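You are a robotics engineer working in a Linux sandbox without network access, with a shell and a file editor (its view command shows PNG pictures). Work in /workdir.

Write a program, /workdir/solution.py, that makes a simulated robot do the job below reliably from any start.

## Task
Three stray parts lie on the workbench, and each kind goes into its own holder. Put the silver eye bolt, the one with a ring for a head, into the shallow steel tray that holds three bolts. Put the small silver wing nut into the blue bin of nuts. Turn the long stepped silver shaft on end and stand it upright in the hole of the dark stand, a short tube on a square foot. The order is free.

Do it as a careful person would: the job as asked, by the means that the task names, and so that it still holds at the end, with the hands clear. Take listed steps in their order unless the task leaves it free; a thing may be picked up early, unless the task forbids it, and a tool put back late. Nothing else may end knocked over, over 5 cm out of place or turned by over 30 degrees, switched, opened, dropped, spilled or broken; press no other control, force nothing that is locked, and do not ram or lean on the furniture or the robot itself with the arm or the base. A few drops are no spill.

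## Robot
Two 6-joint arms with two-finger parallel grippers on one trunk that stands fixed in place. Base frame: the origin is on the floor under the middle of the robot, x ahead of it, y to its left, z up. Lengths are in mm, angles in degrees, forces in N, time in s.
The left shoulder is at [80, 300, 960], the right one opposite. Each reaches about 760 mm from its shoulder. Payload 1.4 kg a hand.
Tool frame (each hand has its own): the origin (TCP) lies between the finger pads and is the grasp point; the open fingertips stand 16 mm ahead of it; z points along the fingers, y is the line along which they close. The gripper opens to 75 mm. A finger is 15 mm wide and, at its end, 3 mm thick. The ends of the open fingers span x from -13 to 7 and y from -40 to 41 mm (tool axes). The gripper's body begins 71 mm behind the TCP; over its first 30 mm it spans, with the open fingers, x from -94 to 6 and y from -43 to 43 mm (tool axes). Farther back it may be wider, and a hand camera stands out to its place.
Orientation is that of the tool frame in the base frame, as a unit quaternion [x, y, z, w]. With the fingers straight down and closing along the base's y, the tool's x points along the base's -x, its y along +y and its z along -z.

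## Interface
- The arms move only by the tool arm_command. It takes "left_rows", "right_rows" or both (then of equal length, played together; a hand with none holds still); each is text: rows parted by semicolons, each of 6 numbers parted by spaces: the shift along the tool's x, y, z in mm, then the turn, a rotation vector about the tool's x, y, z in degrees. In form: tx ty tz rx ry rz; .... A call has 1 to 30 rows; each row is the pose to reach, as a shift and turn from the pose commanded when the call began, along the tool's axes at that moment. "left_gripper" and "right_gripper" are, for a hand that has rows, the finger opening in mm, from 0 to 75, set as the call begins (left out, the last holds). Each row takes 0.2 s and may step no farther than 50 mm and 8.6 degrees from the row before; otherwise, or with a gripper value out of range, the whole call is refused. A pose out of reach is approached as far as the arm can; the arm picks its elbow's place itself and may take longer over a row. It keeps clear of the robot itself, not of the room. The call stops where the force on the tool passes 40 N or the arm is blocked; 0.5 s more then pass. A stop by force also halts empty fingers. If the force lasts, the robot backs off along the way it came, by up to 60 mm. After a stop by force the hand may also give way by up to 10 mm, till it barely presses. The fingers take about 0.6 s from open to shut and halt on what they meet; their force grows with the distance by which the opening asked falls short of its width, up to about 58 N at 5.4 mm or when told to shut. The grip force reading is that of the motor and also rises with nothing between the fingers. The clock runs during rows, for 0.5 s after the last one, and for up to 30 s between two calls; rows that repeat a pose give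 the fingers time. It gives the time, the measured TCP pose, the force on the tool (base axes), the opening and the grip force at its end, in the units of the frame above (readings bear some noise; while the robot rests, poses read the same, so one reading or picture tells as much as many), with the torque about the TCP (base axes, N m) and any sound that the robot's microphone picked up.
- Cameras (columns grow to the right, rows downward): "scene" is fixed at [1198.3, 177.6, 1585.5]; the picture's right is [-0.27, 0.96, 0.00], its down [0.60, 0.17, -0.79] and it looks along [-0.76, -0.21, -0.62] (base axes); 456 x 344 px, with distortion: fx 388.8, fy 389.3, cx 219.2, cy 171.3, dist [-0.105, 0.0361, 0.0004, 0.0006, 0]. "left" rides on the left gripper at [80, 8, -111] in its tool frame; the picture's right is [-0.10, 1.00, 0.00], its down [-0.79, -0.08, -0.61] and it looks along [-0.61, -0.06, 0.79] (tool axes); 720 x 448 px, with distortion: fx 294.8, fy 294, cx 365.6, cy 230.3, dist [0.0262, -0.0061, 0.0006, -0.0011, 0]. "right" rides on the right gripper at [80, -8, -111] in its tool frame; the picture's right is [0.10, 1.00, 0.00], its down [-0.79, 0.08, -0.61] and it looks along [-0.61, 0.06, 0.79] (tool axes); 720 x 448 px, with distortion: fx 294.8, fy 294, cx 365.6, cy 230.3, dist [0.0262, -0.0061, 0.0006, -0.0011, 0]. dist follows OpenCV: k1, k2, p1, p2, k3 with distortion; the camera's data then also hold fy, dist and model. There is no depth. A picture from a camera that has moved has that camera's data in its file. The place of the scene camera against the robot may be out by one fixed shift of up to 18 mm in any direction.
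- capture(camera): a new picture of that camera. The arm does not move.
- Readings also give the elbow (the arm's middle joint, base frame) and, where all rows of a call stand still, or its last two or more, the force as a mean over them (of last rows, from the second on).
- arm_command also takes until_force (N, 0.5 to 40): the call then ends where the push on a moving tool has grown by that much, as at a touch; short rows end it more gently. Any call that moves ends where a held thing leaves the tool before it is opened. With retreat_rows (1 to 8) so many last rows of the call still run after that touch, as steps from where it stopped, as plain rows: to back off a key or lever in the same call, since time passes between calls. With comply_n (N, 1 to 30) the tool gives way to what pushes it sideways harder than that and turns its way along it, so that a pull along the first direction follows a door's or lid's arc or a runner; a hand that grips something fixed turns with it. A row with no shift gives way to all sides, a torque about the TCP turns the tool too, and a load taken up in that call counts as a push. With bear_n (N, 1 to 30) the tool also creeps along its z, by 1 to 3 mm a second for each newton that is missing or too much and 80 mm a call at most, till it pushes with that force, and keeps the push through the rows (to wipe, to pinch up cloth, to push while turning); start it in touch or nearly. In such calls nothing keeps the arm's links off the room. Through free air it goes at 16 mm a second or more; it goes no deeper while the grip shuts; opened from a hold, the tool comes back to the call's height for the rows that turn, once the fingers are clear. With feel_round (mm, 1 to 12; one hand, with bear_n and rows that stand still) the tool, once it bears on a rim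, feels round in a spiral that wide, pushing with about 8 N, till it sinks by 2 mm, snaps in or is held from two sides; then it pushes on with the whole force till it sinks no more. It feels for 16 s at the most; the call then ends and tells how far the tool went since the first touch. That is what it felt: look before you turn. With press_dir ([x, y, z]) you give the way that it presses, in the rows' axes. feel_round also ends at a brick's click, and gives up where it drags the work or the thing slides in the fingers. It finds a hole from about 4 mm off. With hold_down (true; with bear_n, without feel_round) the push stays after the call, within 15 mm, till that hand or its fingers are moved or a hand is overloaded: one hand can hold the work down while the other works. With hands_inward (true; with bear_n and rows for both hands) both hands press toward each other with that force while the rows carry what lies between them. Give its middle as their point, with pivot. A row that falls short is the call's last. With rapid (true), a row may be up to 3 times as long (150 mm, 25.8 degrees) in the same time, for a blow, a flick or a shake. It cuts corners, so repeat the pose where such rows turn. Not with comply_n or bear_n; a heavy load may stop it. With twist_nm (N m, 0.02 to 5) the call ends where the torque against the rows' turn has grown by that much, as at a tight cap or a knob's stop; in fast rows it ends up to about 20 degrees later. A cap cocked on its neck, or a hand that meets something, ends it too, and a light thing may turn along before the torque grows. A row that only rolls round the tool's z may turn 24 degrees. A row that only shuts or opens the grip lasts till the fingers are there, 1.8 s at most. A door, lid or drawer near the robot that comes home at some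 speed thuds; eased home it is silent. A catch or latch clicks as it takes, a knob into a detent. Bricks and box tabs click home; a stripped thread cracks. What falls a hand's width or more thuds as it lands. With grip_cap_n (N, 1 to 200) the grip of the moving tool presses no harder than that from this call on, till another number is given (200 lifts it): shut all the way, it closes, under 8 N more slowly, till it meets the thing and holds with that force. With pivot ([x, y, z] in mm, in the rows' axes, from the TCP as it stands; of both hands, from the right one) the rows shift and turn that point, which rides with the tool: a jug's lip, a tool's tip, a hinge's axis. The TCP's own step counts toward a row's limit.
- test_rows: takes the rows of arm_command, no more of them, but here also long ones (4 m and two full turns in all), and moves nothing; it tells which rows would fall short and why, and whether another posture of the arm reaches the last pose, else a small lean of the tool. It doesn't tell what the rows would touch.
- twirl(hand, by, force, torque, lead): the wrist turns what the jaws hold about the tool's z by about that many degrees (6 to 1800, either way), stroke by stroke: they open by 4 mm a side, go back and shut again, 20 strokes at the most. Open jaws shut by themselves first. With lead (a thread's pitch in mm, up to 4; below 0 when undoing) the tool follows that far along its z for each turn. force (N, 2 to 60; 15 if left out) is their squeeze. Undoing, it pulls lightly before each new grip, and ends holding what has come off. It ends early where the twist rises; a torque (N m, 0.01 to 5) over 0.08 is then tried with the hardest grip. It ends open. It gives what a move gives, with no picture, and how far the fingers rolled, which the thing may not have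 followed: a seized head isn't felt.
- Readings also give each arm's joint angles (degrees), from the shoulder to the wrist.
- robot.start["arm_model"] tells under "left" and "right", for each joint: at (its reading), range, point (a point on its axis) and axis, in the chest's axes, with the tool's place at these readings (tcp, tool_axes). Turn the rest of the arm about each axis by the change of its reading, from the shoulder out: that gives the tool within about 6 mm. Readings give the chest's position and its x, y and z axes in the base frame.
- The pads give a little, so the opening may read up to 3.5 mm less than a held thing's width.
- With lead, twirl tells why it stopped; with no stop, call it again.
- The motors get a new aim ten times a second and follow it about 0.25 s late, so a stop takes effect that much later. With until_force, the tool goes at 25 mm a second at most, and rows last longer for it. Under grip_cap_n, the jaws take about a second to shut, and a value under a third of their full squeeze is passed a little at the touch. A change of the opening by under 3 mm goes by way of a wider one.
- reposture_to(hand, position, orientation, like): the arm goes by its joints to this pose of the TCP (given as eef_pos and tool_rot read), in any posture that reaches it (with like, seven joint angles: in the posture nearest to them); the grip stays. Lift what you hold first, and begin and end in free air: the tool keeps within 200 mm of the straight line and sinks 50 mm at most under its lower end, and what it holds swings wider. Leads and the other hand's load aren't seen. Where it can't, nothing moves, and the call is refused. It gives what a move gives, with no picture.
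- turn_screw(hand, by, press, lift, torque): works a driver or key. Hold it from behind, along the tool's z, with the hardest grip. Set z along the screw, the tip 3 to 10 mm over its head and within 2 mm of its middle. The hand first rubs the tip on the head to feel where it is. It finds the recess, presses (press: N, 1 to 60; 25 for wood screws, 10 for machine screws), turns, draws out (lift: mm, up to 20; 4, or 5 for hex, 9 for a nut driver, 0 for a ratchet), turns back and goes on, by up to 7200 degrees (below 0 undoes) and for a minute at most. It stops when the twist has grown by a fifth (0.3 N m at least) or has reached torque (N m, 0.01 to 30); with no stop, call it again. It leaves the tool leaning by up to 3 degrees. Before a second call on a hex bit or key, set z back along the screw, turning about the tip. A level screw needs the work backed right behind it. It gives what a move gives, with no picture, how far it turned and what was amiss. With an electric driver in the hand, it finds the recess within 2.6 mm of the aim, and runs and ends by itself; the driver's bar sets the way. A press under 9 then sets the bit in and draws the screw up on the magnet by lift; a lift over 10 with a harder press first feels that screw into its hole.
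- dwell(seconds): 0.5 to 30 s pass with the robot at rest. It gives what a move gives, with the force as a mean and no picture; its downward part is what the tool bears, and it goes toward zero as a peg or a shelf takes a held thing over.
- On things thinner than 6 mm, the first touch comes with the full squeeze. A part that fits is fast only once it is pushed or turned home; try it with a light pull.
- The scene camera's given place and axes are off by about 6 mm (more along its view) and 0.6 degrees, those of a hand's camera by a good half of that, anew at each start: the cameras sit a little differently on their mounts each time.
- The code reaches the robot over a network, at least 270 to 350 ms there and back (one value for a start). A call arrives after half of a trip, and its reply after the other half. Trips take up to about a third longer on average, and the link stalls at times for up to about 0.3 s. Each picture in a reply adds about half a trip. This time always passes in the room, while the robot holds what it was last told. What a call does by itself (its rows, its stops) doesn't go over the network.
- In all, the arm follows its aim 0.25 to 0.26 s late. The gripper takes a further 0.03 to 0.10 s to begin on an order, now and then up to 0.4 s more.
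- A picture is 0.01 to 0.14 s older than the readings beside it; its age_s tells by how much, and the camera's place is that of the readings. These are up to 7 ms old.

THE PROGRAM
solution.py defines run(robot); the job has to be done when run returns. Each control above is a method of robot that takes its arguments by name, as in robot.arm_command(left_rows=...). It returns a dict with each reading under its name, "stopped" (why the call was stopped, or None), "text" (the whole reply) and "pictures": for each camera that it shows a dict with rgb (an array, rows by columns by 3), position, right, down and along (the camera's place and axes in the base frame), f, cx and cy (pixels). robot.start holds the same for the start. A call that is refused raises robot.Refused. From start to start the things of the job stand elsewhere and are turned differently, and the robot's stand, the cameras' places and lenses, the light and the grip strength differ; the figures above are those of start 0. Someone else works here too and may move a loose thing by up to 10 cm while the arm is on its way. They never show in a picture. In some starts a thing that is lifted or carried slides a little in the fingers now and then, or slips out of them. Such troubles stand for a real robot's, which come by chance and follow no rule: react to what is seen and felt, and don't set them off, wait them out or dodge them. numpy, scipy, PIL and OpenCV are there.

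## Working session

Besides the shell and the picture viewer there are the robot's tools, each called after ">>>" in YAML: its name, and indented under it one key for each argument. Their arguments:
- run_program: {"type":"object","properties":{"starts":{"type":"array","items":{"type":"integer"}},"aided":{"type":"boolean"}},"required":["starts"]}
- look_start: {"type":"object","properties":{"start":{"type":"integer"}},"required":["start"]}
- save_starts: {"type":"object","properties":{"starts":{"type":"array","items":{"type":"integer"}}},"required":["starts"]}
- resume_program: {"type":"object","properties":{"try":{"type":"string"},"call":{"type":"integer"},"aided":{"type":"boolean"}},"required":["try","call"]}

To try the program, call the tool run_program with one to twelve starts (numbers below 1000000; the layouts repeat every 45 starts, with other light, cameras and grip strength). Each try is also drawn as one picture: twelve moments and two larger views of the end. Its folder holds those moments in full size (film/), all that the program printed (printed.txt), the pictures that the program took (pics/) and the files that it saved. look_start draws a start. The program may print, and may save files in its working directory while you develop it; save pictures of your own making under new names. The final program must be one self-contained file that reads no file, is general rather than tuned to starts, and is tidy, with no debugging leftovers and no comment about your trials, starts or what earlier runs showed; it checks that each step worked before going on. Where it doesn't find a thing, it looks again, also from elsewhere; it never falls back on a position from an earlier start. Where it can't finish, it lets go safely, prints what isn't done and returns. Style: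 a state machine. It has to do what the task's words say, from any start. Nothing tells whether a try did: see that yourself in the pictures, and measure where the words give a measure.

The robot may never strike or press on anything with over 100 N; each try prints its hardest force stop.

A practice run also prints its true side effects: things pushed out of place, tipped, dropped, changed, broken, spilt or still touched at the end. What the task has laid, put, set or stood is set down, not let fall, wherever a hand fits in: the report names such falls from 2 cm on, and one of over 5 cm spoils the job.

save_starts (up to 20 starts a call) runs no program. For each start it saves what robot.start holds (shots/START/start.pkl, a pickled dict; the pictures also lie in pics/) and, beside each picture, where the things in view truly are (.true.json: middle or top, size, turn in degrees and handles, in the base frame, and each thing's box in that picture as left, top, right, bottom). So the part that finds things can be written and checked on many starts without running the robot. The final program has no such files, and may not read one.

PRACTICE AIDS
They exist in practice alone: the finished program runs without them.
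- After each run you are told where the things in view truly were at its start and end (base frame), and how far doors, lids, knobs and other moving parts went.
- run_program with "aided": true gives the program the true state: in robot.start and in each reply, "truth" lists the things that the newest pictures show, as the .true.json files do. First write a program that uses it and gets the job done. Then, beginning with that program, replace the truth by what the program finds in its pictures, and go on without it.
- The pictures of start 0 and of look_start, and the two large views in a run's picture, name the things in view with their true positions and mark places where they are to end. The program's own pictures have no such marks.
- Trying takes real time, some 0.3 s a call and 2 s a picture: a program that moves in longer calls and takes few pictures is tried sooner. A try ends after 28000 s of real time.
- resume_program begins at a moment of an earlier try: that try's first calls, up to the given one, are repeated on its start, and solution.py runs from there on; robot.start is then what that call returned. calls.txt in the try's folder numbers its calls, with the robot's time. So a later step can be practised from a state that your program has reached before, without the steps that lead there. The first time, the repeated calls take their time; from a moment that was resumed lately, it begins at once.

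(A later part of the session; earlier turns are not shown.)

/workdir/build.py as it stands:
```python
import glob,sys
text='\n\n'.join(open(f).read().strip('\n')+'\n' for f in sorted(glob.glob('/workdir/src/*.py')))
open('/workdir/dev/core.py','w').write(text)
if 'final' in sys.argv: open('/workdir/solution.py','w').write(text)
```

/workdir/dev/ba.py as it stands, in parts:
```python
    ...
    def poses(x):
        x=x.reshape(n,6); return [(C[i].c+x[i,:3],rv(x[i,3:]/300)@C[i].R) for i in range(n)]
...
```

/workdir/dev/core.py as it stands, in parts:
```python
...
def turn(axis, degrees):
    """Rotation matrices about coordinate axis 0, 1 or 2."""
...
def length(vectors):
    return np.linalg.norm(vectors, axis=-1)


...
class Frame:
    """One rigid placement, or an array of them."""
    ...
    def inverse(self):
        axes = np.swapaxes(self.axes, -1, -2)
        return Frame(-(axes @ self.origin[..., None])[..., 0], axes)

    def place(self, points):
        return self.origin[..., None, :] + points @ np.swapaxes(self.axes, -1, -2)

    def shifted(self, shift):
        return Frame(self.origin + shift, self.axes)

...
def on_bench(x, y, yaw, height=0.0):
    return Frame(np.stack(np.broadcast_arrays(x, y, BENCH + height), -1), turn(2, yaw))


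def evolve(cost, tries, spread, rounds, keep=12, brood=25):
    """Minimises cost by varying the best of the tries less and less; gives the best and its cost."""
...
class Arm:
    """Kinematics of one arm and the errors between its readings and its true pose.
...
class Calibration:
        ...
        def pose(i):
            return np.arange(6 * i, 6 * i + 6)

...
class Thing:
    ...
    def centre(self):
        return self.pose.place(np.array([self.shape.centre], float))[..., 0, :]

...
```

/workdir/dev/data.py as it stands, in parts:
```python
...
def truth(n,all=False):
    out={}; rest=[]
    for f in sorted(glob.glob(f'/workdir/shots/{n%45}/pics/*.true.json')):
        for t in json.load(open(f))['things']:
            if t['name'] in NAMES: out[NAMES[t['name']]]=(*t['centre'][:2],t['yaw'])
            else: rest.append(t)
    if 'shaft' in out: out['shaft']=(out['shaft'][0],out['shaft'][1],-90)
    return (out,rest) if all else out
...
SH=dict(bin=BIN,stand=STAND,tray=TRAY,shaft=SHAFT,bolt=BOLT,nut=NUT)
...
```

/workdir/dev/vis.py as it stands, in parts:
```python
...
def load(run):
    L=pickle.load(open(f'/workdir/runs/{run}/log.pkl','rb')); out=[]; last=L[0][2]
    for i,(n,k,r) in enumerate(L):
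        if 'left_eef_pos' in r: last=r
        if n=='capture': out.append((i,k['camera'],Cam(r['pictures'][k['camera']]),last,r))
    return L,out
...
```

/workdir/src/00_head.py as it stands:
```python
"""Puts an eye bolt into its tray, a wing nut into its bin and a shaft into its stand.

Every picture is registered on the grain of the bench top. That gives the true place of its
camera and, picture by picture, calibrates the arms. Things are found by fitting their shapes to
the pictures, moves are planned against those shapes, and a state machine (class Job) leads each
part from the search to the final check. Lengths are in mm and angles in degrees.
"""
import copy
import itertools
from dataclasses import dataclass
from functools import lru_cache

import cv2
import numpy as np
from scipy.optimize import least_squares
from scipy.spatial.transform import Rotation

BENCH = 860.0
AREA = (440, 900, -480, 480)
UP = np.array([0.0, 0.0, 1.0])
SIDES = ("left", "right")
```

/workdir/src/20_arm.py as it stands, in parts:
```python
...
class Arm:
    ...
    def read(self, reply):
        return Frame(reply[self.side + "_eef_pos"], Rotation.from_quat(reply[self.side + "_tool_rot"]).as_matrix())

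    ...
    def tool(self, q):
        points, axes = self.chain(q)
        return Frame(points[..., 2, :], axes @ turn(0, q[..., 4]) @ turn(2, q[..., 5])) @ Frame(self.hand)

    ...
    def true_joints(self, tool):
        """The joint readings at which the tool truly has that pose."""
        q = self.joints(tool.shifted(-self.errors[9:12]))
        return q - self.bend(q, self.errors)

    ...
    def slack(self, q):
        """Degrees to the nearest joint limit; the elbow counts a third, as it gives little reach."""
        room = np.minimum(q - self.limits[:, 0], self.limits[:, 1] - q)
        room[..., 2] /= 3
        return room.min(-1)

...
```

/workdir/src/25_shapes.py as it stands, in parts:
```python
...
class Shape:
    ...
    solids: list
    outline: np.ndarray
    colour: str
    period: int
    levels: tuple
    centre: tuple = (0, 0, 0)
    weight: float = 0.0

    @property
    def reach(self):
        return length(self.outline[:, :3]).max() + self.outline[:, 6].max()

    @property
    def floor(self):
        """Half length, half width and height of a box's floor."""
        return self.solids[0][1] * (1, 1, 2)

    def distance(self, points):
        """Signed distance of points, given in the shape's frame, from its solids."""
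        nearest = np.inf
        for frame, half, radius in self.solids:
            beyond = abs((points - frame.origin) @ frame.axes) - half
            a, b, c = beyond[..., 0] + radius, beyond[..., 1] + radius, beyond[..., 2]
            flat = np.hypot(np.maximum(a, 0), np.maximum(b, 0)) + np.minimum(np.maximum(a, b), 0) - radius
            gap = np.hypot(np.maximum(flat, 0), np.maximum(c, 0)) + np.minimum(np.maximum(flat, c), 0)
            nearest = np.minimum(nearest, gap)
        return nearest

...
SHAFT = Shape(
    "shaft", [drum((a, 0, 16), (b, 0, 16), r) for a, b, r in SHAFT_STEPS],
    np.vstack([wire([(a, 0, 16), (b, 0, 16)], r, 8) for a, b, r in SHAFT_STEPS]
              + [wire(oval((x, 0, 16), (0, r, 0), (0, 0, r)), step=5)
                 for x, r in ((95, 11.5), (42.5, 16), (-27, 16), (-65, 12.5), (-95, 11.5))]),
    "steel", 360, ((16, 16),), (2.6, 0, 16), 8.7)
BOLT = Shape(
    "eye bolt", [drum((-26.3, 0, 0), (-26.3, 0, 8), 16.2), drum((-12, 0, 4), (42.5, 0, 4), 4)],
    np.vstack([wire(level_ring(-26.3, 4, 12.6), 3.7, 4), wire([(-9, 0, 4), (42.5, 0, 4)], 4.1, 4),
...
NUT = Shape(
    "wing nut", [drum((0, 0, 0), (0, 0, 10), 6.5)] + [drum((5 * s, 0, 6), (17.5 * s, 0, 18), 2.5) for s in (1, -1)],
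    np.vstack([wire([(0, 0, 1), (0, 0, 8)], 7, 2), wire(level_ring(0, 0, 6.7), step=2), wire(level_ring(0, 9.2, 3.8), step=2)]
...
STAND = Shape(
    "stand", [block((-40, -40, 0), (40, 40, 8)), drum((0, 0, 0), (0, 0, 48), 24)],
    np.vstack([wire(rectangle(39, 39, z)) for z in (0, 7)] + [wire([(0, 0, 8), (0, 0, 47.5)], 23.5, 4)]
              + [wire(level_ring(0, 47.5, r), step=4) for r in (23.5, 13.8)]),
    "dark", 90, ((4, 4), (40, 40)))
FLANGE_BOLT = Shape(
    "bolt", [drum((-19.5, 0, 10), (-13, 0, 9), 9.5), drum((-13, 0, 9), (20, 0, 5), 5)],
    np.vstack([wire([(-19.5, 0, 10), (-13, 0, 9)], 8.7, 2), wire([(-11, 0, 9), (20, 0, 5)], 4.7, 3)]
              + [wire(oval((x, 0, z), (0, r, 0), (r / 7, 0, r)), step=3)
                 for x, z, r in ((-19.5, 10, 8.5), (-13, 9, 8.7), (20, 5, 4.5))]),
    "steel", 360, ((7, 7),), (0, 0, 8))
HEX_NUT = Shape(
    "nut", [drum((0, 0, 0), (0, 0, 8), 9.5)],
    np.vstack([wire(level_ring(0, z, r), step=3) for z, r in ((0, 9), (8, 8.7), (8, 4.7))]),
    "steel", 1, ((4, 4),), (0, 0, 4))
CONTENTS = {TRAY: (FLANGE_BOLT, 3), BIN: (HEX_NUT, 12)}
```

View /tmp/m.png

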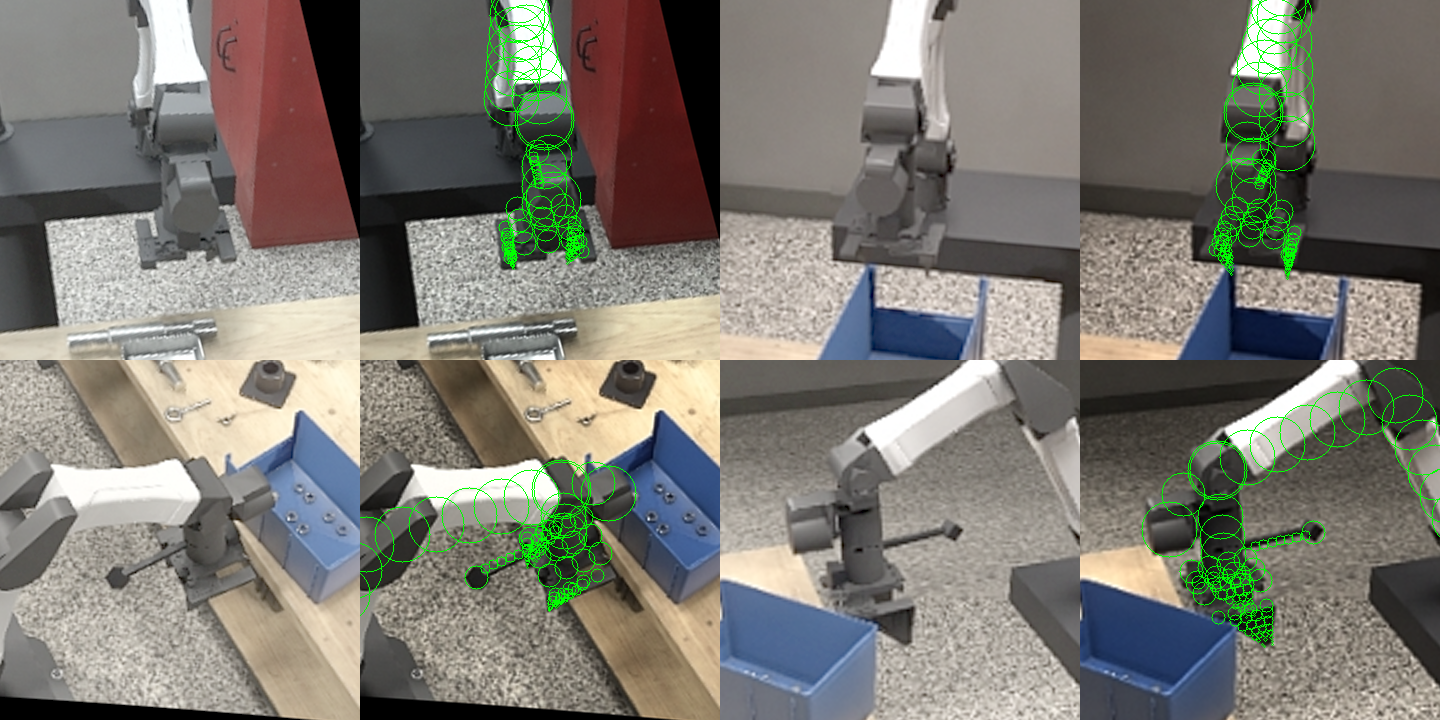

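```bash
cd /workdir && python - <<'E'
s=open('src/25_shapes.py').read()
s=s.replace('''    def distance(self, points):
        """Signed''','''    @property
    def balls(self):
        rows = np.unique(self.outline[:, [0, 1, 2, 6]], axis=0)
        return rows[np.linspace(0, len(rows) - 1, min(len(rows), 36)).astype(int)]

    def distance(self, points):
        """Signed''')
open('src/25_shapes.py','w').write(s)
s=open('src/00_head.py').read().replace('import dataclass','import dataclass, replace')
open('src/00_head.py','w').write(s)
E
cat > src/50_plan.py <<'E'
# ---------------------------------------------------------------- planning

@dataclass
class Pinch:
    """How a lying part may be gripped across its length."""
    opening: float
    widths: tuple
    along: tuple
    bite: float
    askew: float
    bank: float = 0.0
    gap: float = 0.0


PINCHES = {"eye bolt": Pinch(40, (4, 10), (5, 16), 12, 25), "wing nut": Pinch(44, (7, 16), (0, 0), 9, 25),
           "shaft": Pinch(52, (27, 34), (-20, 5), 5, 2, 18, 2)}
SHAFT_END = Pinch(46, (21, 27), (58, 80), 6, 3, 22, 2)
HOLDERS = {"eye bolt": "tray", "wing nut": "bin", "shaft": "stand"}
SOUND = 9.0


def attitude(heading, tilt, bank=0.0):
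    """Axes of a tool that points down, tilted towards a heading and banked about it."""
    return turn(2, heading) @ turn(0, bank) @ turn(1, 180 - tilt)


def lowest_tip(tools, opening):
    tips = np.array([(x, side * (opening / 2 + 2), 16) for x in (-8, 5.5) for side in (1, -1)])
    return tools.place(tips)[..., 2].min(-1)


def lowest_ball(shape, poses):
    return (poses.place(shape.balls[:, :3])[..., 2] - shape.balls[:, 3]).min(-1)


def raised(frames, heights):
    return frames.shifted(np.multiply.outer(heights, UP))


def shortfall(value, wanted, unit):
    return (np.maximum(wanted - value, 0) / unit) ** 2


def upright(stand, heading, height):
    """Poses of the shaft with its round end at a height over the bottom of the stand's hole."""
    return raised(Frame(stand.pose.origin, turn(2, heading) @ turn(1, 90)), 103.0 + height) @ Frame((0, 0, -16))


def grip_poses(part, pinch, choice):
    """Tool poses for choices of place along a part, heading, tilt and bank; the part in the tool; the cost."""
    along, heading, tilt, bank = np.moveaxis(choice, -1, 0)
    along, bank = np.clip(along, *pinch.along), np.clip(bank, -pinch.bank, pinch.bank)
    straight = np.round(heading / 180) * 180
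    middle = np.stack(np.broadcast_arrays(along, *part.shape.centre[1:]), -1)
    tools = [part.pose @ Frame(middle, attitude(h, tilt, bank)) @ Frame((0, 0, -pinch.bite)) for h in (heading, straight)]
    rise = np.maximum(BENCH + pinch.gap - lowest_tip(tools[0], pinch.opening), 0)
    cost = ((heading - straight) / pinch.askew) ** 4 + (tilt / 42) ** 4 + (rise / 4) ** 2 + (bank / 15) ** 2
    return raised(tools[0], rise), raised(tools[1], rise).inverse() @ part.pose, cost


class Planner:
    """Rates and chooses the poses and paths of one arm among obstacles."""

    def __init__(self, arm, obstacles):
        self.arm = arm
        self.obstacles = [Thing(replace(thing.shape, solids=thing.shape.solids[1:]), thing.pose)
                          if thing.shape in CONTENTS else thing for thing in obstacles]
        self.random = np.random.default_rng(0)

    def gaps(self, middles, radii, skip=None):
        gaps = np.full(middles.shape[:-1], 80.0)
        for thing in self.obstacles:
            if thing.shape is not skip:
                near = np.einsum("...i,...i", *[middles - thing.pose.origin] * 2) < (thing.shape.reach + radii + 30) ** 2
                gaps[near] = np.minimum(gaps[near], thing.distance(middles[near]))
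        return gaps - radii

    def room(self, tools, opening, landing=True):
        """The arm's least distance from anything; a landing hand's fingertips may touch the bench."""
        middles, radii = self.arm.balls(tools, opening)
        height = middles[..., 2] - BENCH - radii + landing * 14 * (radii < 5)
        return np.minimum(self.gaps(middles, radii), height).min(-1)

    def load_room(self, shape, poses, skip=None):
        return self.gaps(poses.place(shape.balls[:, :3]), shape.balls[:, 3], skip).min(-1)

    def strain(self, tools):
        return shortfall(self.arm.slack(self.arm.true_joints(tools)), 7, 2.2)

    def cost(self, tools, opening):
        """Cost of poses for nearness to obstacles and to the ends of the joints' ranges."""
        cost = self.strain(tools)
        fair = cost < 30
        cost[~fair] += 30
        cost[fair] += np.minimum(shortfall(self.room(tools[fair], opening), 12, 4), 30)
        return cost

    def search(self, cost, ranges, count=3000, rounds=7):
        low, high = np.array(ranges, float).T
        return evolve(cost, self.random.uniform(low, high, (count, len(low))), (high - low) / 9, rounds)

    def grip_ranges(self, pinch):
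        return [pinch.along, (-90, 270), (-35, 50), (-pinch.bank, pinch.bank)]

    def laying(self, shape, held, holder, choice):
        """Tool poses that lay a held part into a box, for choices of x, y, heading, tilt, bank and fall."""
        x, y, heading, tilt, bank, fall = np.moveaxis(choice, -1, 0)
        opening = PINCHES[shape.name].widths[1] + 6
        floor = holder.pose.origin[2] + holder.shape.floor[2]
        tools = Frame(holder.pose.place(np.stack([x, y, x * 0], -1)), attitude(heading, tilt, bank))
        tools = tools.shifted(tools.origin - Thing(shape, tools @ held).centre)
        lowest = np.minimum(lowest_tip(tools, opening) + 2, lowest_ball(shape, tools @ held))
        tools = raised(tools, floor + np.maximum(fall, 0) - lowest)
        part = Thing(shape, tools @ held)
        drop = part.centre[..., 2] - floor - shape.centre[2]
        flat = Frame(part.centre - np.multiply.outer(drop, UP), turn(2, part.pose.yaw)) @ Frame(-np.array(shape.centre))
        room = np.minimum(self.load_room(shape, part.pose), self.load_room(shape, flat))
        outside = np.maximum(abs(choice[..., :2]) - holder.shape.floor[:2] + 15, 0).sum(-1)
        cost = shortfall(room, 11, 4.5) + (np.maximum(drop, 0) / 22) ** 2 * 1.5 + shortfall(-drop, -35, 4)
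        return tools, cost + outside + (bank / 45) ** 2 + self.cost(tools, opening)

    def standing(self, held, stand, heading):
        """Tool poses that hold the shaft in the stand, and their cost."""
        tools = upright(stand, heading, 5.0) @ held.inverse()
        return tools, self.cost(tools, PINCHES["shaft"].opening) + self.strain(raised(tools, 55.0))

    def place_ranges(self, holder):
        if holder.shape is STAND:
            return [(0, 360)]
        x, y = holder.shape.floor[:2] - 15
        return [(-x, x), (-y, y), (-120, 120), (-20, 55), (-40, 40), (-30, 30)]

    def placing(self, shape, held, holder, choice):
        if holder.shape is STAND:
            return self.standing(held, holder, choice[..., 0])
        return self.laying(shape, held, holder, choice)

    def job(self, part, holder):
        """The best grip on a part for bringing it to its holder, and the cost of it all."""
        pinch = PINCHES[part.shape.name]

        def taking(choice):
            tools, held, cost = grip_poses(part, pinch, choice)
            return held, cost + self.cost(tools, pinch.opening)

        def whole(choice):
            held, cost = taking(choice[:, :4])
            return cost + self.placing(part.shape, held, holder, choice[:, 4:])[1]

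        low, high = np.array(self.grip_ranges(pinch) + self.place_ranges(holder), float).T
        tries = self.random.uniform(low, high, (4000, len(low)))
        tries[:, 1] = np.round(tries[:, 1] / 180) * 180 + self.random.normal(0, pinch.askew, len(tries))
        costs = taking(tries[:, :4])[1]
        if costs.min() > 2 * SOUND:
            return tries[costs.argmin()], costs.min() + 100
        tries[:, :4] = tries[np.argsort(costs)[:100], :4].repeat(40, 0)
        spread = (high - low) / 9
        spread[1] = pinch.askew / 2
        return evolve(whole, tries, spread, 10, 20, 25)
E
python build.py; cat >> dev/data.py <<'E'
def world(n):
    tr,rest=truth(n,True); T={SH[k].name:Thing(SH[k],on_bench(*tr[k])) for k in SH if k in tr}
    t=T['tray'].pose.origin; T['shaft']=Thing(SHAFT,on_bench(t[0]-91,t[1]-20,-90))
    C=[Thing(FLANGE_BOLT,on_bench(t[0]+a,t[1]+b,0,2)) for a,b in((-19,-27),(-9,0),(1,27))]
    rng=np.random.default_rng(n)
    C+=[Thing(HEX_NUT,T['bin'].pose@Frame((x+rng.uniform(-6,6),y+rng.uniform(-6,6),4))) for x,y in [(a,b) for a in(-45,0,45) for b in(-80,-45,-10)]+[(-45,25)]]
    st=pickle.load(open(f'/workdir/shots/{n}/start.pkl','rb'))
    return T,C,{s:Arm(st,s) for s in SIDES}
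E
cat > /tmp/a.py <<'E'
from data import *
name=sys.argv[1]
for n in map(int,sys.argv[2:]):
    T,C,A=world(n)
    if name not in T or HOLDERS[name] not in T: print(n,'missing'); continue
    if name=='shaft': T[name].pose=T[name].pose.shifted((-22,0,0)); T.pop('eye bolt',0); T.pop('wing nut',0)
    t0=time.time(); R=[]
    for s in SIDES:
        P=Planner(A[s],[t for k,t in T.items() if k!=name]+C); c,cost=P.job(T[name],T[HOLDERS[name]]); R.append((cost,s,c,P))
    cost,s,c,P=min(R,key=lambda r:r[0]); tool,held,_=grip_poses(T[name],PINCHES[name],c[:4]); g=P.cost(tool[None],PINCHES[name].opening)[0]+_
    tp,pc=P.placing(T[name].shape,held,T[HOLDERS[name]],c[None,4:]); part=Thing(T[name].shape,tp@held)
    print(n,s[0],'%.0f=%.0f+%.0f'%(cost,g,pc[0]),*c.round().astype(int),'| h %.0f room %.0f %.0f'%(part.centre[0,2]-BENCH,P.room(tp,20)[0],P.load_room(part.shape,part.pose)[0]),'t%.0f'%(time.time()-t0),flush=True)
E
cp /tmp/a.py dev/pl.py; (dev/py dev/pl.py 'eye bolt' {0..19} > /tmp/o1 & dev/py dev/pl.py 'eye bolt' {20..39} > /tmp/o2; wait; paste /tmp/o1 /tmp/o2)
```

```text
0 l 1=1+1 8 14 28 0 37 -6 61 29 -24 -5 | h 11 room 10 9 t4	20 l 11=9+2 5 219 -10 0 38 7 46 22 -21 -15 | h 29 room 11 12 t7
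1 l 4=3+1 7 29 37 0 37 -6 66 25 -22 -1 | h 15 room 12 10 t7	21 l 10=8+2 6 212 -20 0 49 7 100 -9 -29 -8 | h 13 room 8 7 t7
2 l 10=8+2 6 212 -19 0 49 7 100 -9 -30 -8 | h 13 room 9 7 t7	22 l 1=0+1 5 -7 28 0 37 -6 60 31 -28 -13 | h 12 room 9 9 t7
3 l 2=1+1 12 5 37 0 37 -6 64 33 -35 4 | h 16 room 9 9 t7	23 l 3=2+1 6 162 41 0 45 -7 -74 38 28 -23 | h 12 room 10 7 t7
4 l 12=9+3 6 215 -22 0 37 6 28 25 -37 -9 | h 34 room 11 13 t7	24 l 3=2+1 5 22 41 0 41 -7 68 34 -23 -3 | h 11 room 10 8 t3
5 l 11=9+2 15 213 -18 0 47 8 97 -9 -25 -18 | h 13 room 10 6 t7	25 l 4=3+1 5 26 40 0 39 -7 64 38 -25 3 | h 13 room 10 8 t3
6 l 1=0+1 8 171 22 0 41 7 68 12 -22 2 | h 16 room 9 9 t6	26 l 13=8+4 5 215 -23 0 33 -7 -62 38 41 -1 | h 38 room 13 18 t6
7 l 1=0+1 14 -2 15 0 37 -6 59 23 -20 -9 | h 13 room 11 9 t5	27 l 14=13+1 7 5 40 0 38 -6 62 40 -30 4 | h 16 room 10 9 t6
8 l 10=8+2 7 209 -21 0 48 7 98 -9 -28 -17 | h 14 room 9 7 t6	28 l 11=9+2 7 218 -12 0 41 7 53 15 -23 -5 | h 25 room 10 12 t5
9 l 6=4+2 10 31 44 0 37 -7 58 51 -33 8 | h 23 room 14 9 t5	29 l 13=8+5 5 215 -22 0 33 -7 -60 44 39 -2 | h 40 room 15 20 t5
10 l 10=8+2 5 213 -22 0 47 8 97 -8 -24 -12 | h 16 room 10 7 t5	30 l 15=14+1 10 9 41 0 37 -6 65 34 -29 3 | h 14 room 9 9 t6
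11 l 10=8+2 5 214 -20 0 48 8 100 -10 -24 -6 | h 13 room 9 7 t6	31 l 1=0+1 15 2 14 0 37 -6 58 25 -20 -7 | h 14 room 11 9 t6
12 l 1=0+1 14 177 15 0 41 7 65 18 -20 8 | h 17 room 9 8 t6	32 l 9=8+2 5 212 -18 0 48 8 99 -7 -24 -12 | h 14 room 10 6 t6
13 l 2=1+1 6 1 37 0 37 -7 64 32 -24 3 | h 13 room 10 9 t6	33 l 1=0+1 10 190 26 0 41 7 68 19 -22 3 | h 16 room 9 8 t6
14 l 1=0+1 7 174 22 0 39 6 71 4 -28 -17 | h 18 room 9 10 t6	34 l 2=1+1 7 191 33 0 41 7 69 21 -21 -14 | h 14 room 9 9 t5
15 r 12=5+7 7 144 28 0 -46 7 80 54 -11 -23 | h 27 room 2 6 t5	35 l 11=9+2 7 218 -13 0 40 6 52 15 -23 -7 | h 26 room 10 12 t5
16 r 9=1+8 10 163 38 0 -46 8 65 63 -30 21 | h 44 room 6 9 t5	36 l 1=1+0 8 15 34 0 37 -6 63 30 -20 -3 | h 9 room 10 9 t5
17 l 1=1+0 7 -14 31 0 37 -6 59 43 -12 1 | h 14 room 15 9 t5	37 l 2=1+1 12 163 38 0 41 7 69 26 -22 -13 | h 15 room 10 9 t5
18 l 2=1+1 11 10 36 0 37 -7 59 45 -20 -2 | h 13 room 13 9 t5	38 l 10=8+2 5 212 -20 0 48 7 102 -11 -23 -9 | h 13 room 8 7 t5
19 l 1=1+0 15 12 31 0 37 -7 62 28 -19 2 | h 11 room 10 9 t3	39 l 3=2+1 5 21 42 0 37 -7 63 37 -20 9 | h 18 room 14 9 t5
```

```bash
cd /workdir && sed -i 's/(5, 16), 12, 25), "wing nut": Pinch(44, (7, 16), (0, 0), 9, 25)/(5, 16), 12, 30), "wing nut": Pinch(44, (7, 16), (0, 0), 9, 32)/; s/(np.maximum(drop, 0) \/ 22) \*\* 2 \* 1.5/shortfall(-drop, 0, 13)/' src/50_plan.py && python build.py && (dev/py dev/pl.py 'wing nut' {0..19} > /tmp/o1 & dev/py dev/pl.py 'wing nut' {20..39} > /tmp/o2; wait; paste /tmp/o1 /tmp/o2; dev/py dev/pl.py 'shaft' {0..19} > /tmp/o1 & dev/py dev/pl.py 'shaft' {20..39} > /tmp/o2; wait; paste /tmp/o1 /tmp/o2)
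```

```text
0 l 10=4+6 0 216 39 0 25 -63 -25 48 -17 26 | h 42 room 9 22 t2	20 r 0=0+0 0 185 24 0 39 42 -42 4 4 -1 | h 16 room 13 17 t4
1 r 6=5+0 0 -36 50 0 4 66 -12 38 -2 -26 | h 16 room 15 27 t4	21 r 7=7+0 0 136 49 0 -35 70 -11 42 15 -10 | h 16 room 12 23 t4
2 r 4=4+0 0 -22 41 0 42 46 19 45 -16 -18 | h 16 room 12 20 t4	22 l 21=4+17 0 3 49 0 -10 -97 -78 33 33 -12 | h 15 room -5 7 t2
3 r 1=1+0 0 11 35 0 -36 56 -58 46 6 -13 | h 16 room 13 14 t4	23 l 22=1+21 0 -20 38 0 -28 -98 -73 41 29 -24 | h 15 room -6 6 t2
4 r 2=1+1 0 173 31 0 -16 -64 0 32 7 8 | h 24 room 11 12 t4	24 r 3=1+2 0 28 -26 0 23 18 -73 11 22 12 | h 27 room 11 19 t4
5 r 0=0+0 0 7 19 0 37 83 -66 -7 14 -8 | h 15 room 12 16 t4	25 r 1=1+0 0 199 33 0 28 69 66 46 -5 0 | h 16 room 17 27 t4
6 r 2=2+0 0 174 46 0 15 64 26 37 -3 0 | h 16 room 14 30 t4	26 r 20=1+19 0 199 29 0 43 38 106 -12 -57 -2 | h 17 room -5 12 t4
7 r 3=3+1 0 154 49 0 31 71 -33 8 16 7 | h 22 room 12 31 t3	27 r 10=1+9 0 198 31 0 -6 19 2 42 0 3 | h 19 room 0 17 t4
8 r 0=0+0 0 187 22 0 19 58 -111 -23 19 -23 | h 14 room 13 43 t4	28 r 4=1+2 0 166 42 0 36 66 -13 16 21 10 | h 26 room 8 25 t3
9 r 1=1+0 0 200 -20 0 -22 58 -55 39 14 -10 | h 16 room 13 20 t4	29 r 4=2+2 0 148 42 0 -26 -28 -5 42 18 -25 | h 16 room 8 8 t4
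10 r 1=1+0 0 18 31 0 38 30 -90 2 13 -2 | h 15 room 11 19 t5	30 l 20=5+15 0 -44 45 0 -13 19 -92 49 23 19 | h 35 room -1 18 t2
11 l 26=8+19 0 179 23 0 42 45 -7 48 -48 -21 | h 17 room -5 14 t2	31 r 4=2+2 0 24 47 0 18 33 -30 20 10 7 | h 23 room 8 25 t4
12 r 1=0+0 0 -6 27 0 5 69 -3 43 -2 -28 | h 16 room 13 28 t4	32 r 0=0+0 0 186 19 0 -3 80 27 47 1 -23 | h 16 room 12 19 t4
13 r 4=2+1 0 26 48 0 -29 -26 34 49 10 5 | h 21 room 11 9 t5	33 r 1=1+0 0 175 32 0 -41 69 -31 45 22 0 | h 16 room 13 19 t4
14 r 1=1+0 0 162 37 0 20 65 32 47 -3 -30 | h 16 room 13 31 t4	34 r 2=2+0 0 -35 22 0 35 74 -84 -28 9 -2 | h 14 room 13 26 t4
15 r 1=1+0 0 -23 38 0 10 63 25 2 0 -10 | h 15 room 13 38 t4	35 r 5=3+2 0 149 46 0 19 6 9 44 -10 13 | h 29 room 11 12 t4
16 r 3=2+1 0 21 48 0 40 69 -18 12 17 8 | h 23 room 10 21 t3	36 l 6=3+3 0 -37 6 0 -21 -29 -37 51 7 16 | h 31 room 12 14 t4
17 r 10=0+10 0 -4 30 0 -13 53 -2 47 1 13 | h 29 room 1 41 t5	37 r 5=2+3 0 -4 42 0 28 -61 67 40 -21 3 | h 18 room 7 6 t4
18 l 17=1+16 0 199 35 0 -11 20 -73 48 25 19 | h 35 room -1 18 t2	38 r 2=0+2 0 161 25 0 35 62 -21 16 18 11 | h 27 room 10 27 t4
19 l 20=2+18 0 -26 46 0 46 52 -24 54 -61 -21 | h 17 room -3 6 t2	39 r 1=0+0 0 -8 26 0 40 66 63 48 -17 -14 | h 16 room 12 21 t4
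0 l 2=2+0 -22 180 0 -8 161 | h 105 room 21 -29 t1	20 l 2=2+0 -21 180 0 -8 212 | h 105 room 25 -29 t1
1 l 2=2+0 -21 180 0 -8 186 | h 105 room 24 -29 t2	21 l 2=2+0 -17 180 2 -8 170 | h 105 room 14 -29 t1
2 l 2=2+0 -18 180 0 -8 182 | h 105 room 20 -29 t2	22 l 2=2+0 -20 180 0 -8 207 | h 105 room 23 -29 t1
3 l 2=2+0 -21 180 0 -8 151 | h 105 room 24 -29 t2	23 l 2=2+0 -22 180 0 -8 177 | h 105 room 25 -29 t1
4 l 2=2+0 -14 180 0 -8 160 | h 105 room 19 -29 t1	24 l 2=2+0 -10 180 0 -8 181 | h 105 room 13 -29 t2
5 l 2=2+0 -17 180 0 -8 196 | h 105 room 21 -29 t2	25 l 2=2+0 -22 180 0 -8 185 | h 105 room 24 -29 t2
6 l 2=2+0 -22 180 0 -8 207 | h 105 room 24 -29 t1	26 l 2=2+0 -16 180 0 -8 177 | h 105 room 19 -29 t1
7 l 2=2+0 -19 180 0 -8 193 | h 105 room 24 -29 t1	27 l 2=2+0 -20 180 0 -8 173 | h 105 room 23 -29 t1
8 l 2=2+0 -19 180 0 -8 188 | h 105 room 24 -29 t2	28 l 2=2+0 -15 180 0 -8 177 | h 105 room 12 -29 t1
9 l 2=2+0 -19 180 0 -8 162 | h 105 room 22 -29 t2	29 l 2=2+0 -16 180 0 -8 184 | h 105 room 19 -29 t1
10 l 2=2+0 -18 180 0 -8 195 | h 105 room 23 -29 t2	30 l 2=2+0 -18 180 0 -8 187 | h 105 room 22 -29 t1
11 l 2=2+0 -17 180 3 -7 171 | h 105 room 14 -29 t2	31 l 2=2+0 -17 180 0 -8 167 | h 105 room 20 -29 t1
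12 l 2=2+0 -22 180 0 -8 182 | h 105 room 25 -29 t1	32 l 5=3+1 -21 180 7 -14 176 | h 105 room 10 -29 t1
13 l 2=2+0 -14 180 0 -8 212 | h 105 room 17 -29 t1	33 l 2=2+0 -20 180 0 -8 198 | h 105 room 25 -29 t2
14 l 2=2+0 -7 180 0 -8 165 | h 105 room 12 -29 t1	34 l 2=2+0 -18 180 0 -8 166 | h 105 room 17 -29 t1
15 l 2=2+0 -17 180 0 -8 181 | h 105 room 21 -29 t2	35 l 2=2+0 -22 180 0 -8 199 | h 105 room 23 -29 t1
16 l 2=2+0 -22 180 0 -8 175 | h 105 room 23 -29 t1	36 l 2=2+0 -18 180 0 -8 183 | h 105 room 22 -29 t1
17 l 2=2+0 -20 180 0 -8 164 | h 105 room 22 -29 t1	37 l 2=2+0 -17 180 0 -8 182 | h 105 room 20 -29 t1
18 l 2=2+0 -17 180 0 -8 186 | h 105 room 19 -29 t1	38 l 2=2+0 -18 180 0 -8 200 | h 105 room 21 -29 t2
19 l 4=3+1 -20 179 6 -12 166 | h 105 room 10 -29 t1	39 l 2=2+0 -18 180 0 -8 185 | h 105 room 22 -29 t1
```

```bash
cd /workdir && cat > /tmp/a.py <<'E'
from data import *
for n in map(int,sys.argv[1:]):
    T,C,A=world(n); B=T['bin']
    for s in SIDES:
        P=Planner(A[s],[B]); rng=np.random.default_rng(0)
        def tools(c): return Frame(B.pose.place(np.c_[c[:,:2],np.maximum(c[:,5],0)+4]),attitude(c[:,2],c[:,3],c[:,4]))@Frame((0,0,-13))
        def cost(c):
            t=tools(c); k=P.strain(t); f=k<8; k[~f]+=1000; m,r=P.arm.balls(t[f],22); g=np.minimum(P.gaps(m,r),m[...,2]-BENCH-r+14*(r<5))
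            k[f]+=np.sqrt(((shortfall(g,12,4)+3*np.maximum(3-g,0))**2).sum(-1))+(np.maximum(c[f,5],0)/13)**2
            return k+np.maximum(abs(c[:,:2])-(55,97),0).sum(-1)
        lo,hi=np.array([(-55,55),(-97,97),(-130,130),(-40,65),(-60,60),(0,50)],float).T
        c=rng.uniform(lo,hi,(60000,6)); k=np.concatenate([cost(x) for x in np.split(c,20)]); b,k=evolve(cost,c[np.argsort(k)[:200]],(hi-lo)/9,12,40,25)
        t=tools(b[None]); 
        if k<60: print(n,s[0],'bin',B.pose.origin[:2],int(B.pose.yaw),'cost %.1f'%k,*b.round().astype(int),'room %.1f'%P.room(t,22)[0],'slack %.1f'%P.arm.slack(P.arm.true_joints(t))[0],P.arm.true_joints(t)[0].round(),flush=True)
E
dev/py /tmp/a.py 0 11 17 18 19 36 > /tmp/o1 & dev/py /tmp/a.py 22 23 26 27 30 37 > /tmp/o2; wait; cat /tmp/o1 /tmp/o2
```

```text
0 l bin [ 623. -147.] -101 cost 4.5 29 -21 -26 56 -18 26 room 9.6 slack 6.0 [-41.  69.  18.  33.  -3. -23.]
0 r bin [ 623. -147.] -101 cost 0.0 1 -27 -5 27 -1 -3 room 13.0 slack 11.3 [18. 55. 34. 65. 11. 20.]
11 l bin [ 581. -230.] 123 cost 36.5 87 53 -80 55 53 13 room 5.2 slack 26.2 [-52.  47.  79. -17.  -0.  58.]
11 r bin [ 581. -230.] 123 cost 0.0 -15 -71 15 40 -2 -6 room 12.3 slack 17.0 [ 9. 48. 51. 39. -2. -6.]
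17 l bin [ 696. -117.] 178 cost 34.8 0 -130 85 -5 -50 7 room 7.5 slack 13.3 [ -23.   61.   40.   28.   -8. -101.]
17 r bin [ 696. -117.] 178 cost 17.9 -21 37 -3 47 13 43 room 4.7 slack 5.5 [12. 64. 17. 49.  2. 20.]
18 l bin [ 594. -153.] 99 cost 34.6 -1 129 -170 -17 45 8 room 7.1 slack 8.8 [-52.  43.  73.  16.   3. 109.]
18 r bin [ 594. -153.] 99 cost 0.0 -6 -78 14 42 -2 -3 room 12.3 slack 12.3 [14. 57. 37. 43.  1. -1.]
19 l bin [ 621. -214.] 116 cost 36.3 88 44 -69 52 43 9 room 6.3 slack 21.5 [-48.  51.  65.   1.  -6.  47.]
19 r bin [ 621. -214.] 116 cost 0.0 -18 -71 17 43 -2 -1 room 12.1 slack 11.3 [ 8. 59. 34. 43. -4. -8.]
36 l bin [ 592. -159.] -133 cost 0.9 -4 -11 -42 53 4 12 room 11.6 slack 6.9 [-41.  67.  21.  38.  -1.   4.]
36 r bin [ 592. -159.] -133 cost 0.0 -7 -53 -35 24 2 -1 room 12.9 slack 11.5 [23. 54. 35. 76. 19. 56.]
22 l bin [ 669. -104.] -76 cost 12.5 36 -49 -20 63 -13 42 room 8.4 slack 5.3 [-40.  70.  16.  30. -13. -20.]
22 r bin [ 669. -104.] -76 cost 0.0 -16 -25 19 37 3 -3 room 12.1 slack 10.7 [19. 58. 32. 51. -3.  2.]
23 l bin [ 669. -151.] -84 cost 20.5 22 -58 -18 67 -10 50 room 5.8 slack 4.9 [-45.  71.  15.  27. -21. -20.]
23 r bin [ 669. -151.] -84 cost 0.0 2 -46 4 31 0 -8 room 13.0 slack 11.9 [15. 55. 36. 58.  6. 10.]
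26 l bin [ 735. -139.] -174 cost 35.6 45 -129 92 -24 -55 15 room 6.2 slack 14.4 [ -23.   56.   56.    7.    4. -104.]
26 r bin [ 735. -139.] -174 cost 36.3 88 -78 12 53 -44 9 room 6.2 slack 17.2 [ 34.  56.  52.  18.  44. -22.]
27 l bin [ 687. -212.] -178 cost 34.6 40 -129 87 -18 -38 5 room 6.3 slack 6.8 [ -30.   67.   24.   46.    0. -111.]
27 r bin [ 687. -212.] -178 cost 5.7 -47 -45 56 52 -19 27 room 8.3 slack 5.6 [  7.  68.  17.  45. -28. -46.]
30 l bin [632. -61.] 81 cost 13.1 30 -5 -91 17 40 41 room 7.4 slack 5.2 [-35.  65.  16.  55.  -5.  65.]
30 r bin [632. -61.] 81 cost 0.8 5 -69 3 52 1 11 room 11.4 slack 6.7 [23. 67. 20. 41. 14. 13.]
37 l bin [ 673. -148.] -1 cost 34.8 4 129 88 -24 -38 10 room 6.8 slack 7.5 [ -21.   69.   22.   45.   11. -105.]
37 r bin [ 673. -148.] -1 cost 1.1 44 -40 55 46 -18 13 room 11.2 slack 6.8 [  6.  65.  20.  49. -24. -47.]
```

```bash
cd /workdir && python - <<'E'
s=open('src/50_plan.py').read()
a=s.index('    def gaps(self'); b=s.index('    def standing(')
s=s[:a]+'''    def gaps(self, middles, radii):
        """Distances of balls from the nearest obstacle, as far as they are small."""
        low = middles[..., 2] - radii < BENCH + 170
        points = middles[low].astype(np.float32)
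        nearest = np.full(len(points), 80, np.float32)
        for thing in self.obstacles:
            near = np.flatnonzero(abs(points[:, 0] - thing.pose.origin[0]) < thing.shape.reach + 45)
            near = near[abs(points[near, 1] - thing.pose.origin[1]) < thing.shape.reach + 45]
            nearest[near] = np.minimum(nearest[near], thing.distance(points[near]))
        gaps = np.full(low.shape, 80.0)
        gaps[low] = nearest
        return gaps - radii

    def room(self, tools, opening, landing=True):
        """Distances of the arm's balls from anything; a landing hand's fingertips may touch the bench."""
        middles, radii = self.arm.balls(tools, opening)
        return np.minimum(self.gaps(middles, radii), middles[..., 2] - BENCH - radii + landing * 14 * (radii < 5))

    def load_room(self, load):
        return self.gaps(load.pose.place(load.shape.balls[:, :3]), load.shape.balls[:, 3])

    def strain(self, tools):
        return shortfall(self.arm.slack(self.arm.true_joints(tools)), 7, 2.2)

    def cost(self, tools, opening, loads=()):
        """Cost of poses for nearness to obstacles and to the ends of the joints' ranges."""
        cost = self.strain(tools)
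        fair = cost < 12
        gaps = [self.load_room(Thing(load.shape, load.pose[fair])) for load in loads]
        gaps = np.concatenate([self.room(tools[fair], opening), *gaps], -1)
        cost[fair] += np.minimum(((shortfall(gaps, 11, 4) + 3 * np.maximum(3 - gaps, 0)) ** 3).sum(-1) ** (1 / 3), 100)
        return cost + 100 * ~fair

    def search(self, cost, ranges, count=3000, rounds=8):
        low, high = np.array(ranges, float).T
        return evolve(cost, self.random.uniform(low, high, (count, len(low))), (high - low) / 9, rounds, 20, 20)

    def grip_ranges(self, pinch):
        return [pinch.along, (-90, 270), (-35, 50), (-pinch.bank, pinch.bank)]

    def laying(self, shape, held, holder, choice):
        """Tool poses that lay a held part into a box, for choices of x, y, heading, tilt, bank and fall."""
        x, y = np.clip(choice[:, :2], 15 - holder.shape.floor[:2], holder.shape.floor[:2] - 15).T
        heading, tilt, bank, fall = choice[:, 2:].T
        opening = PINCHES[shape.name].widths[1] + 6
        floor = holder.pose.origin[2] + holder.shape.floor[2]
        tools = Frame(holder.pose.place(np.c_[x, y, x * 0]), attitude(heading, tilt, bank))
        tools = tools.shifted(tools.origin - Thing(shape, tools @ held).centre)
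        lowest = np.minimum(lowest_tip(tools, opening) + 2, lowest_ball(shape, tools @ held))
        tools = raised(tools, floor + np.maximum(fall, 0) - lowest)
        part = Thing(shape, tools @ held)
        drop = part.centre[:, 2] - floor - shape.centre[2]
        flat = Frame(part.centre - np.outer(drop, UP), turn(2, part.pose.yaw)) @ Frame(-np.array(shape.centre))
        cost = shortfall(-drop, 0, 14) + (bank / 45) ** 2
        return tools, cost + self.cost(tools, opening, [part, Thing(shape, flat)])

'''+s[b:]
s=s.replace("(-120, 120), (-20, 55), (-40, 40), (-30, 30)]","(-120, 120), (-20, 60), (-40, 40), (-20, 40)]")
s=s.replace('''        tries[:, :4] = tries[np.argsort(costs)[:100], :4].repeat(40, 0)
        spread = (high - low) / 9
        spread[1] = pinch.askew / 2
        return evolve(whole, tries, spread, 10, 20, 25)''','''        grips = tries[np.argsort(costs)[:100], :4]
        tries = self.random.uniform(low, high, (500 if holder.shape is STAND else 20000, len(low)))
        which = np.arange(len(tries)) % 100
        tries[:, :4] = grips[which]
        held, costs = taking(grips)
        costs = costs[which] + self.placing(part.shape, held[which], holder, tries[:, 4:])[1]
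        spread = (high - low) / 9
        spread[1] = pinch.askew / 2
        return evolve(whole, tries[np.argsort(costs)[:40]], spread, 11, 30, 20)''')
open('src/50_plan.py','w').write(s)
s=open('dev/pl.py').read().replace("P.room(tp,20)[0],P.load_room(part.shape,part.pose)[0]","P.room(tp,20).min(),P.load_room(part).min()")
open('dev/pl.py','w').write(s)
s=open('src/25_shapes.py').read().replace("    @property\n    def reach","    @cached_property\n    def reach").replace("    @property\n    def balls","    @cached_property\n    def balls")
open('src/25_shapes.py','w').write(s)
s=open('src/00_head.py').read().replace('import lru_cache','import cached_property, lru_cache')
open('src/00_head.py','w').write(s)
E
python build.py && (dev/py dev/pl.py 'wing nut' {0..19} > /tmp/o1 & dev/py dev/pl.py 'wing nut' {20..39} > /tmp/o2; wait; cat /tmp/o1 /tmp/o2 | awk '{split($3,a,"="); if (a[1]>4) print}';dev/py dev/pl.py 'eye bolt' {0..19} > /tmp/o1 & dev/py dev/pl.py 'eye bolt' {20..39} > /tmp/o2; wait; cat /tmp/o1 /tmp/o2 | awk '{split($3,a,"="); if (a[1]>4) print}')
```

```text
0 l 7=3+4 0 206 45 0 22 -55 -27 50 -14 21 | h 36 room 10 18 t2
1 r 5=5+0 0 -35 50 0 0 69 8 39 1 -20 | h 16 room 13 24 t5
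11 l 126=26+383 0 182 24 0 -28 -70 23 49 -17 -2 | h 15 room -82 4 t0
17 r 12=0+12 0 172 -21 0 -22 45 -2 48 9 32 | h 50 room 5 36 t4
18 l 20=1+19 0 209 32 0 -28 44 -81 58 14 38 | h 54 room 2 29 t2
19 l 67=2+65 0 -28 45 0 56 38 -21 51 -61 -8 | h 17 room -2 -1 t1
21 r 6=6+0 0 137 50 0 4 60 -32 33 1 -5 | h 16 room 12 33 t6
22 l 18=3+14 0 2 49 0 -21 -75 2 61 0 42 | h 58 room 5 18 t2
23 l 49=1+48 0 -25 38 0 -32 -104 -87 24 40 25 | h 40 room -4 3 t2
26 r 30=1+29 0 200 35 0 -34 60 10 62 -25 51 | h 66 room 2 23 t4
27 r 6=0+6 0 192 27 0 -46 63 -58 50 27 25 | h 41 room 8 14 t4
30 l 13=4+9 0 -39 47 0 -3 29 -8 43 -14 29 | h 45 room 5 32 t2
2 l 6=5+1 5 220 -11 0 37 -7 -121 -18 18 -21 | h 12 room 7 9 t7
4 l 12=8+4 7 214 -22 0 36 -6 -117 -18 32 19 | h 30 room 16 9 t6
5 l 7=6+1 5 222 -9 0 37 -7 -122 -20 22 -12 | h 14 room 7 9 t7
8 l 9=8+2 8 214 -20 0 37 -7 -110 -2 27 -12 | h 19 room 10 10 t6
9 l 5=3+2 4 30 44 0 39 -7 70 32 -36 -16 | h 13 room 6 9 t5
10 l 7=6+1 5 220 -21 0 37 -7 -111 -7 31 -18 | h 15 room 7 10 t6
11 l 6=5+1 5 220 -11 0 37 -7 -120 -16 21 -17 | h 12 room 7 9 t7
15 r 8=4+5 11 141 36 0 38 7 56 58 -35 6 | h 26 room 7 9 t7
16 l 5=4+1 8 34 46 0 36 -7 63 43 -29 3 | h 14 room 7 9 t6
20 l 7=5+2 4 219 -15 0 37 -7 -113 -4 32 4 | h 18 room 8 10 t7
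21 l 6=5+1 5 221 -13 0 37 -7 -120 -18 21 -17 | h 12 room 7 9 t7
26 l 10=7+4 6 216 -25 0 36 -7 -116 -22 41 14 | h 27 room 7 9 t6
27 l 13=12+2 5 41 51 0 37 -6 65 43 -31 7 | h 18 room 9 9 t6
28 l 7=5+1 5 220 -11 0 38 -7 -119 -15 27 -12 | h 13 room 7 9 t6
29 l 13=8+5 14 215 -27 0 37 -7 -114 -21 33 23 | h 34 room 17 9 t5
30 l 14=12+2 2 46 39 0 38 -7 63 37 -30 6 | h 17 room 11 9 t3
32 l 8=7+2 8 222 -13 0 37 -6 -110 4 30 -16 | h 18 room 9 10 t7
35 l 7=6+1 6 220 -15 0 37 -7 -117 -9 19 -15 | h 11 room 7 9 t7
38 l 6=5+1 5 220 -11 0 37 -6 -120 -16 21 -18 | h 12 room 7 9 t9
```

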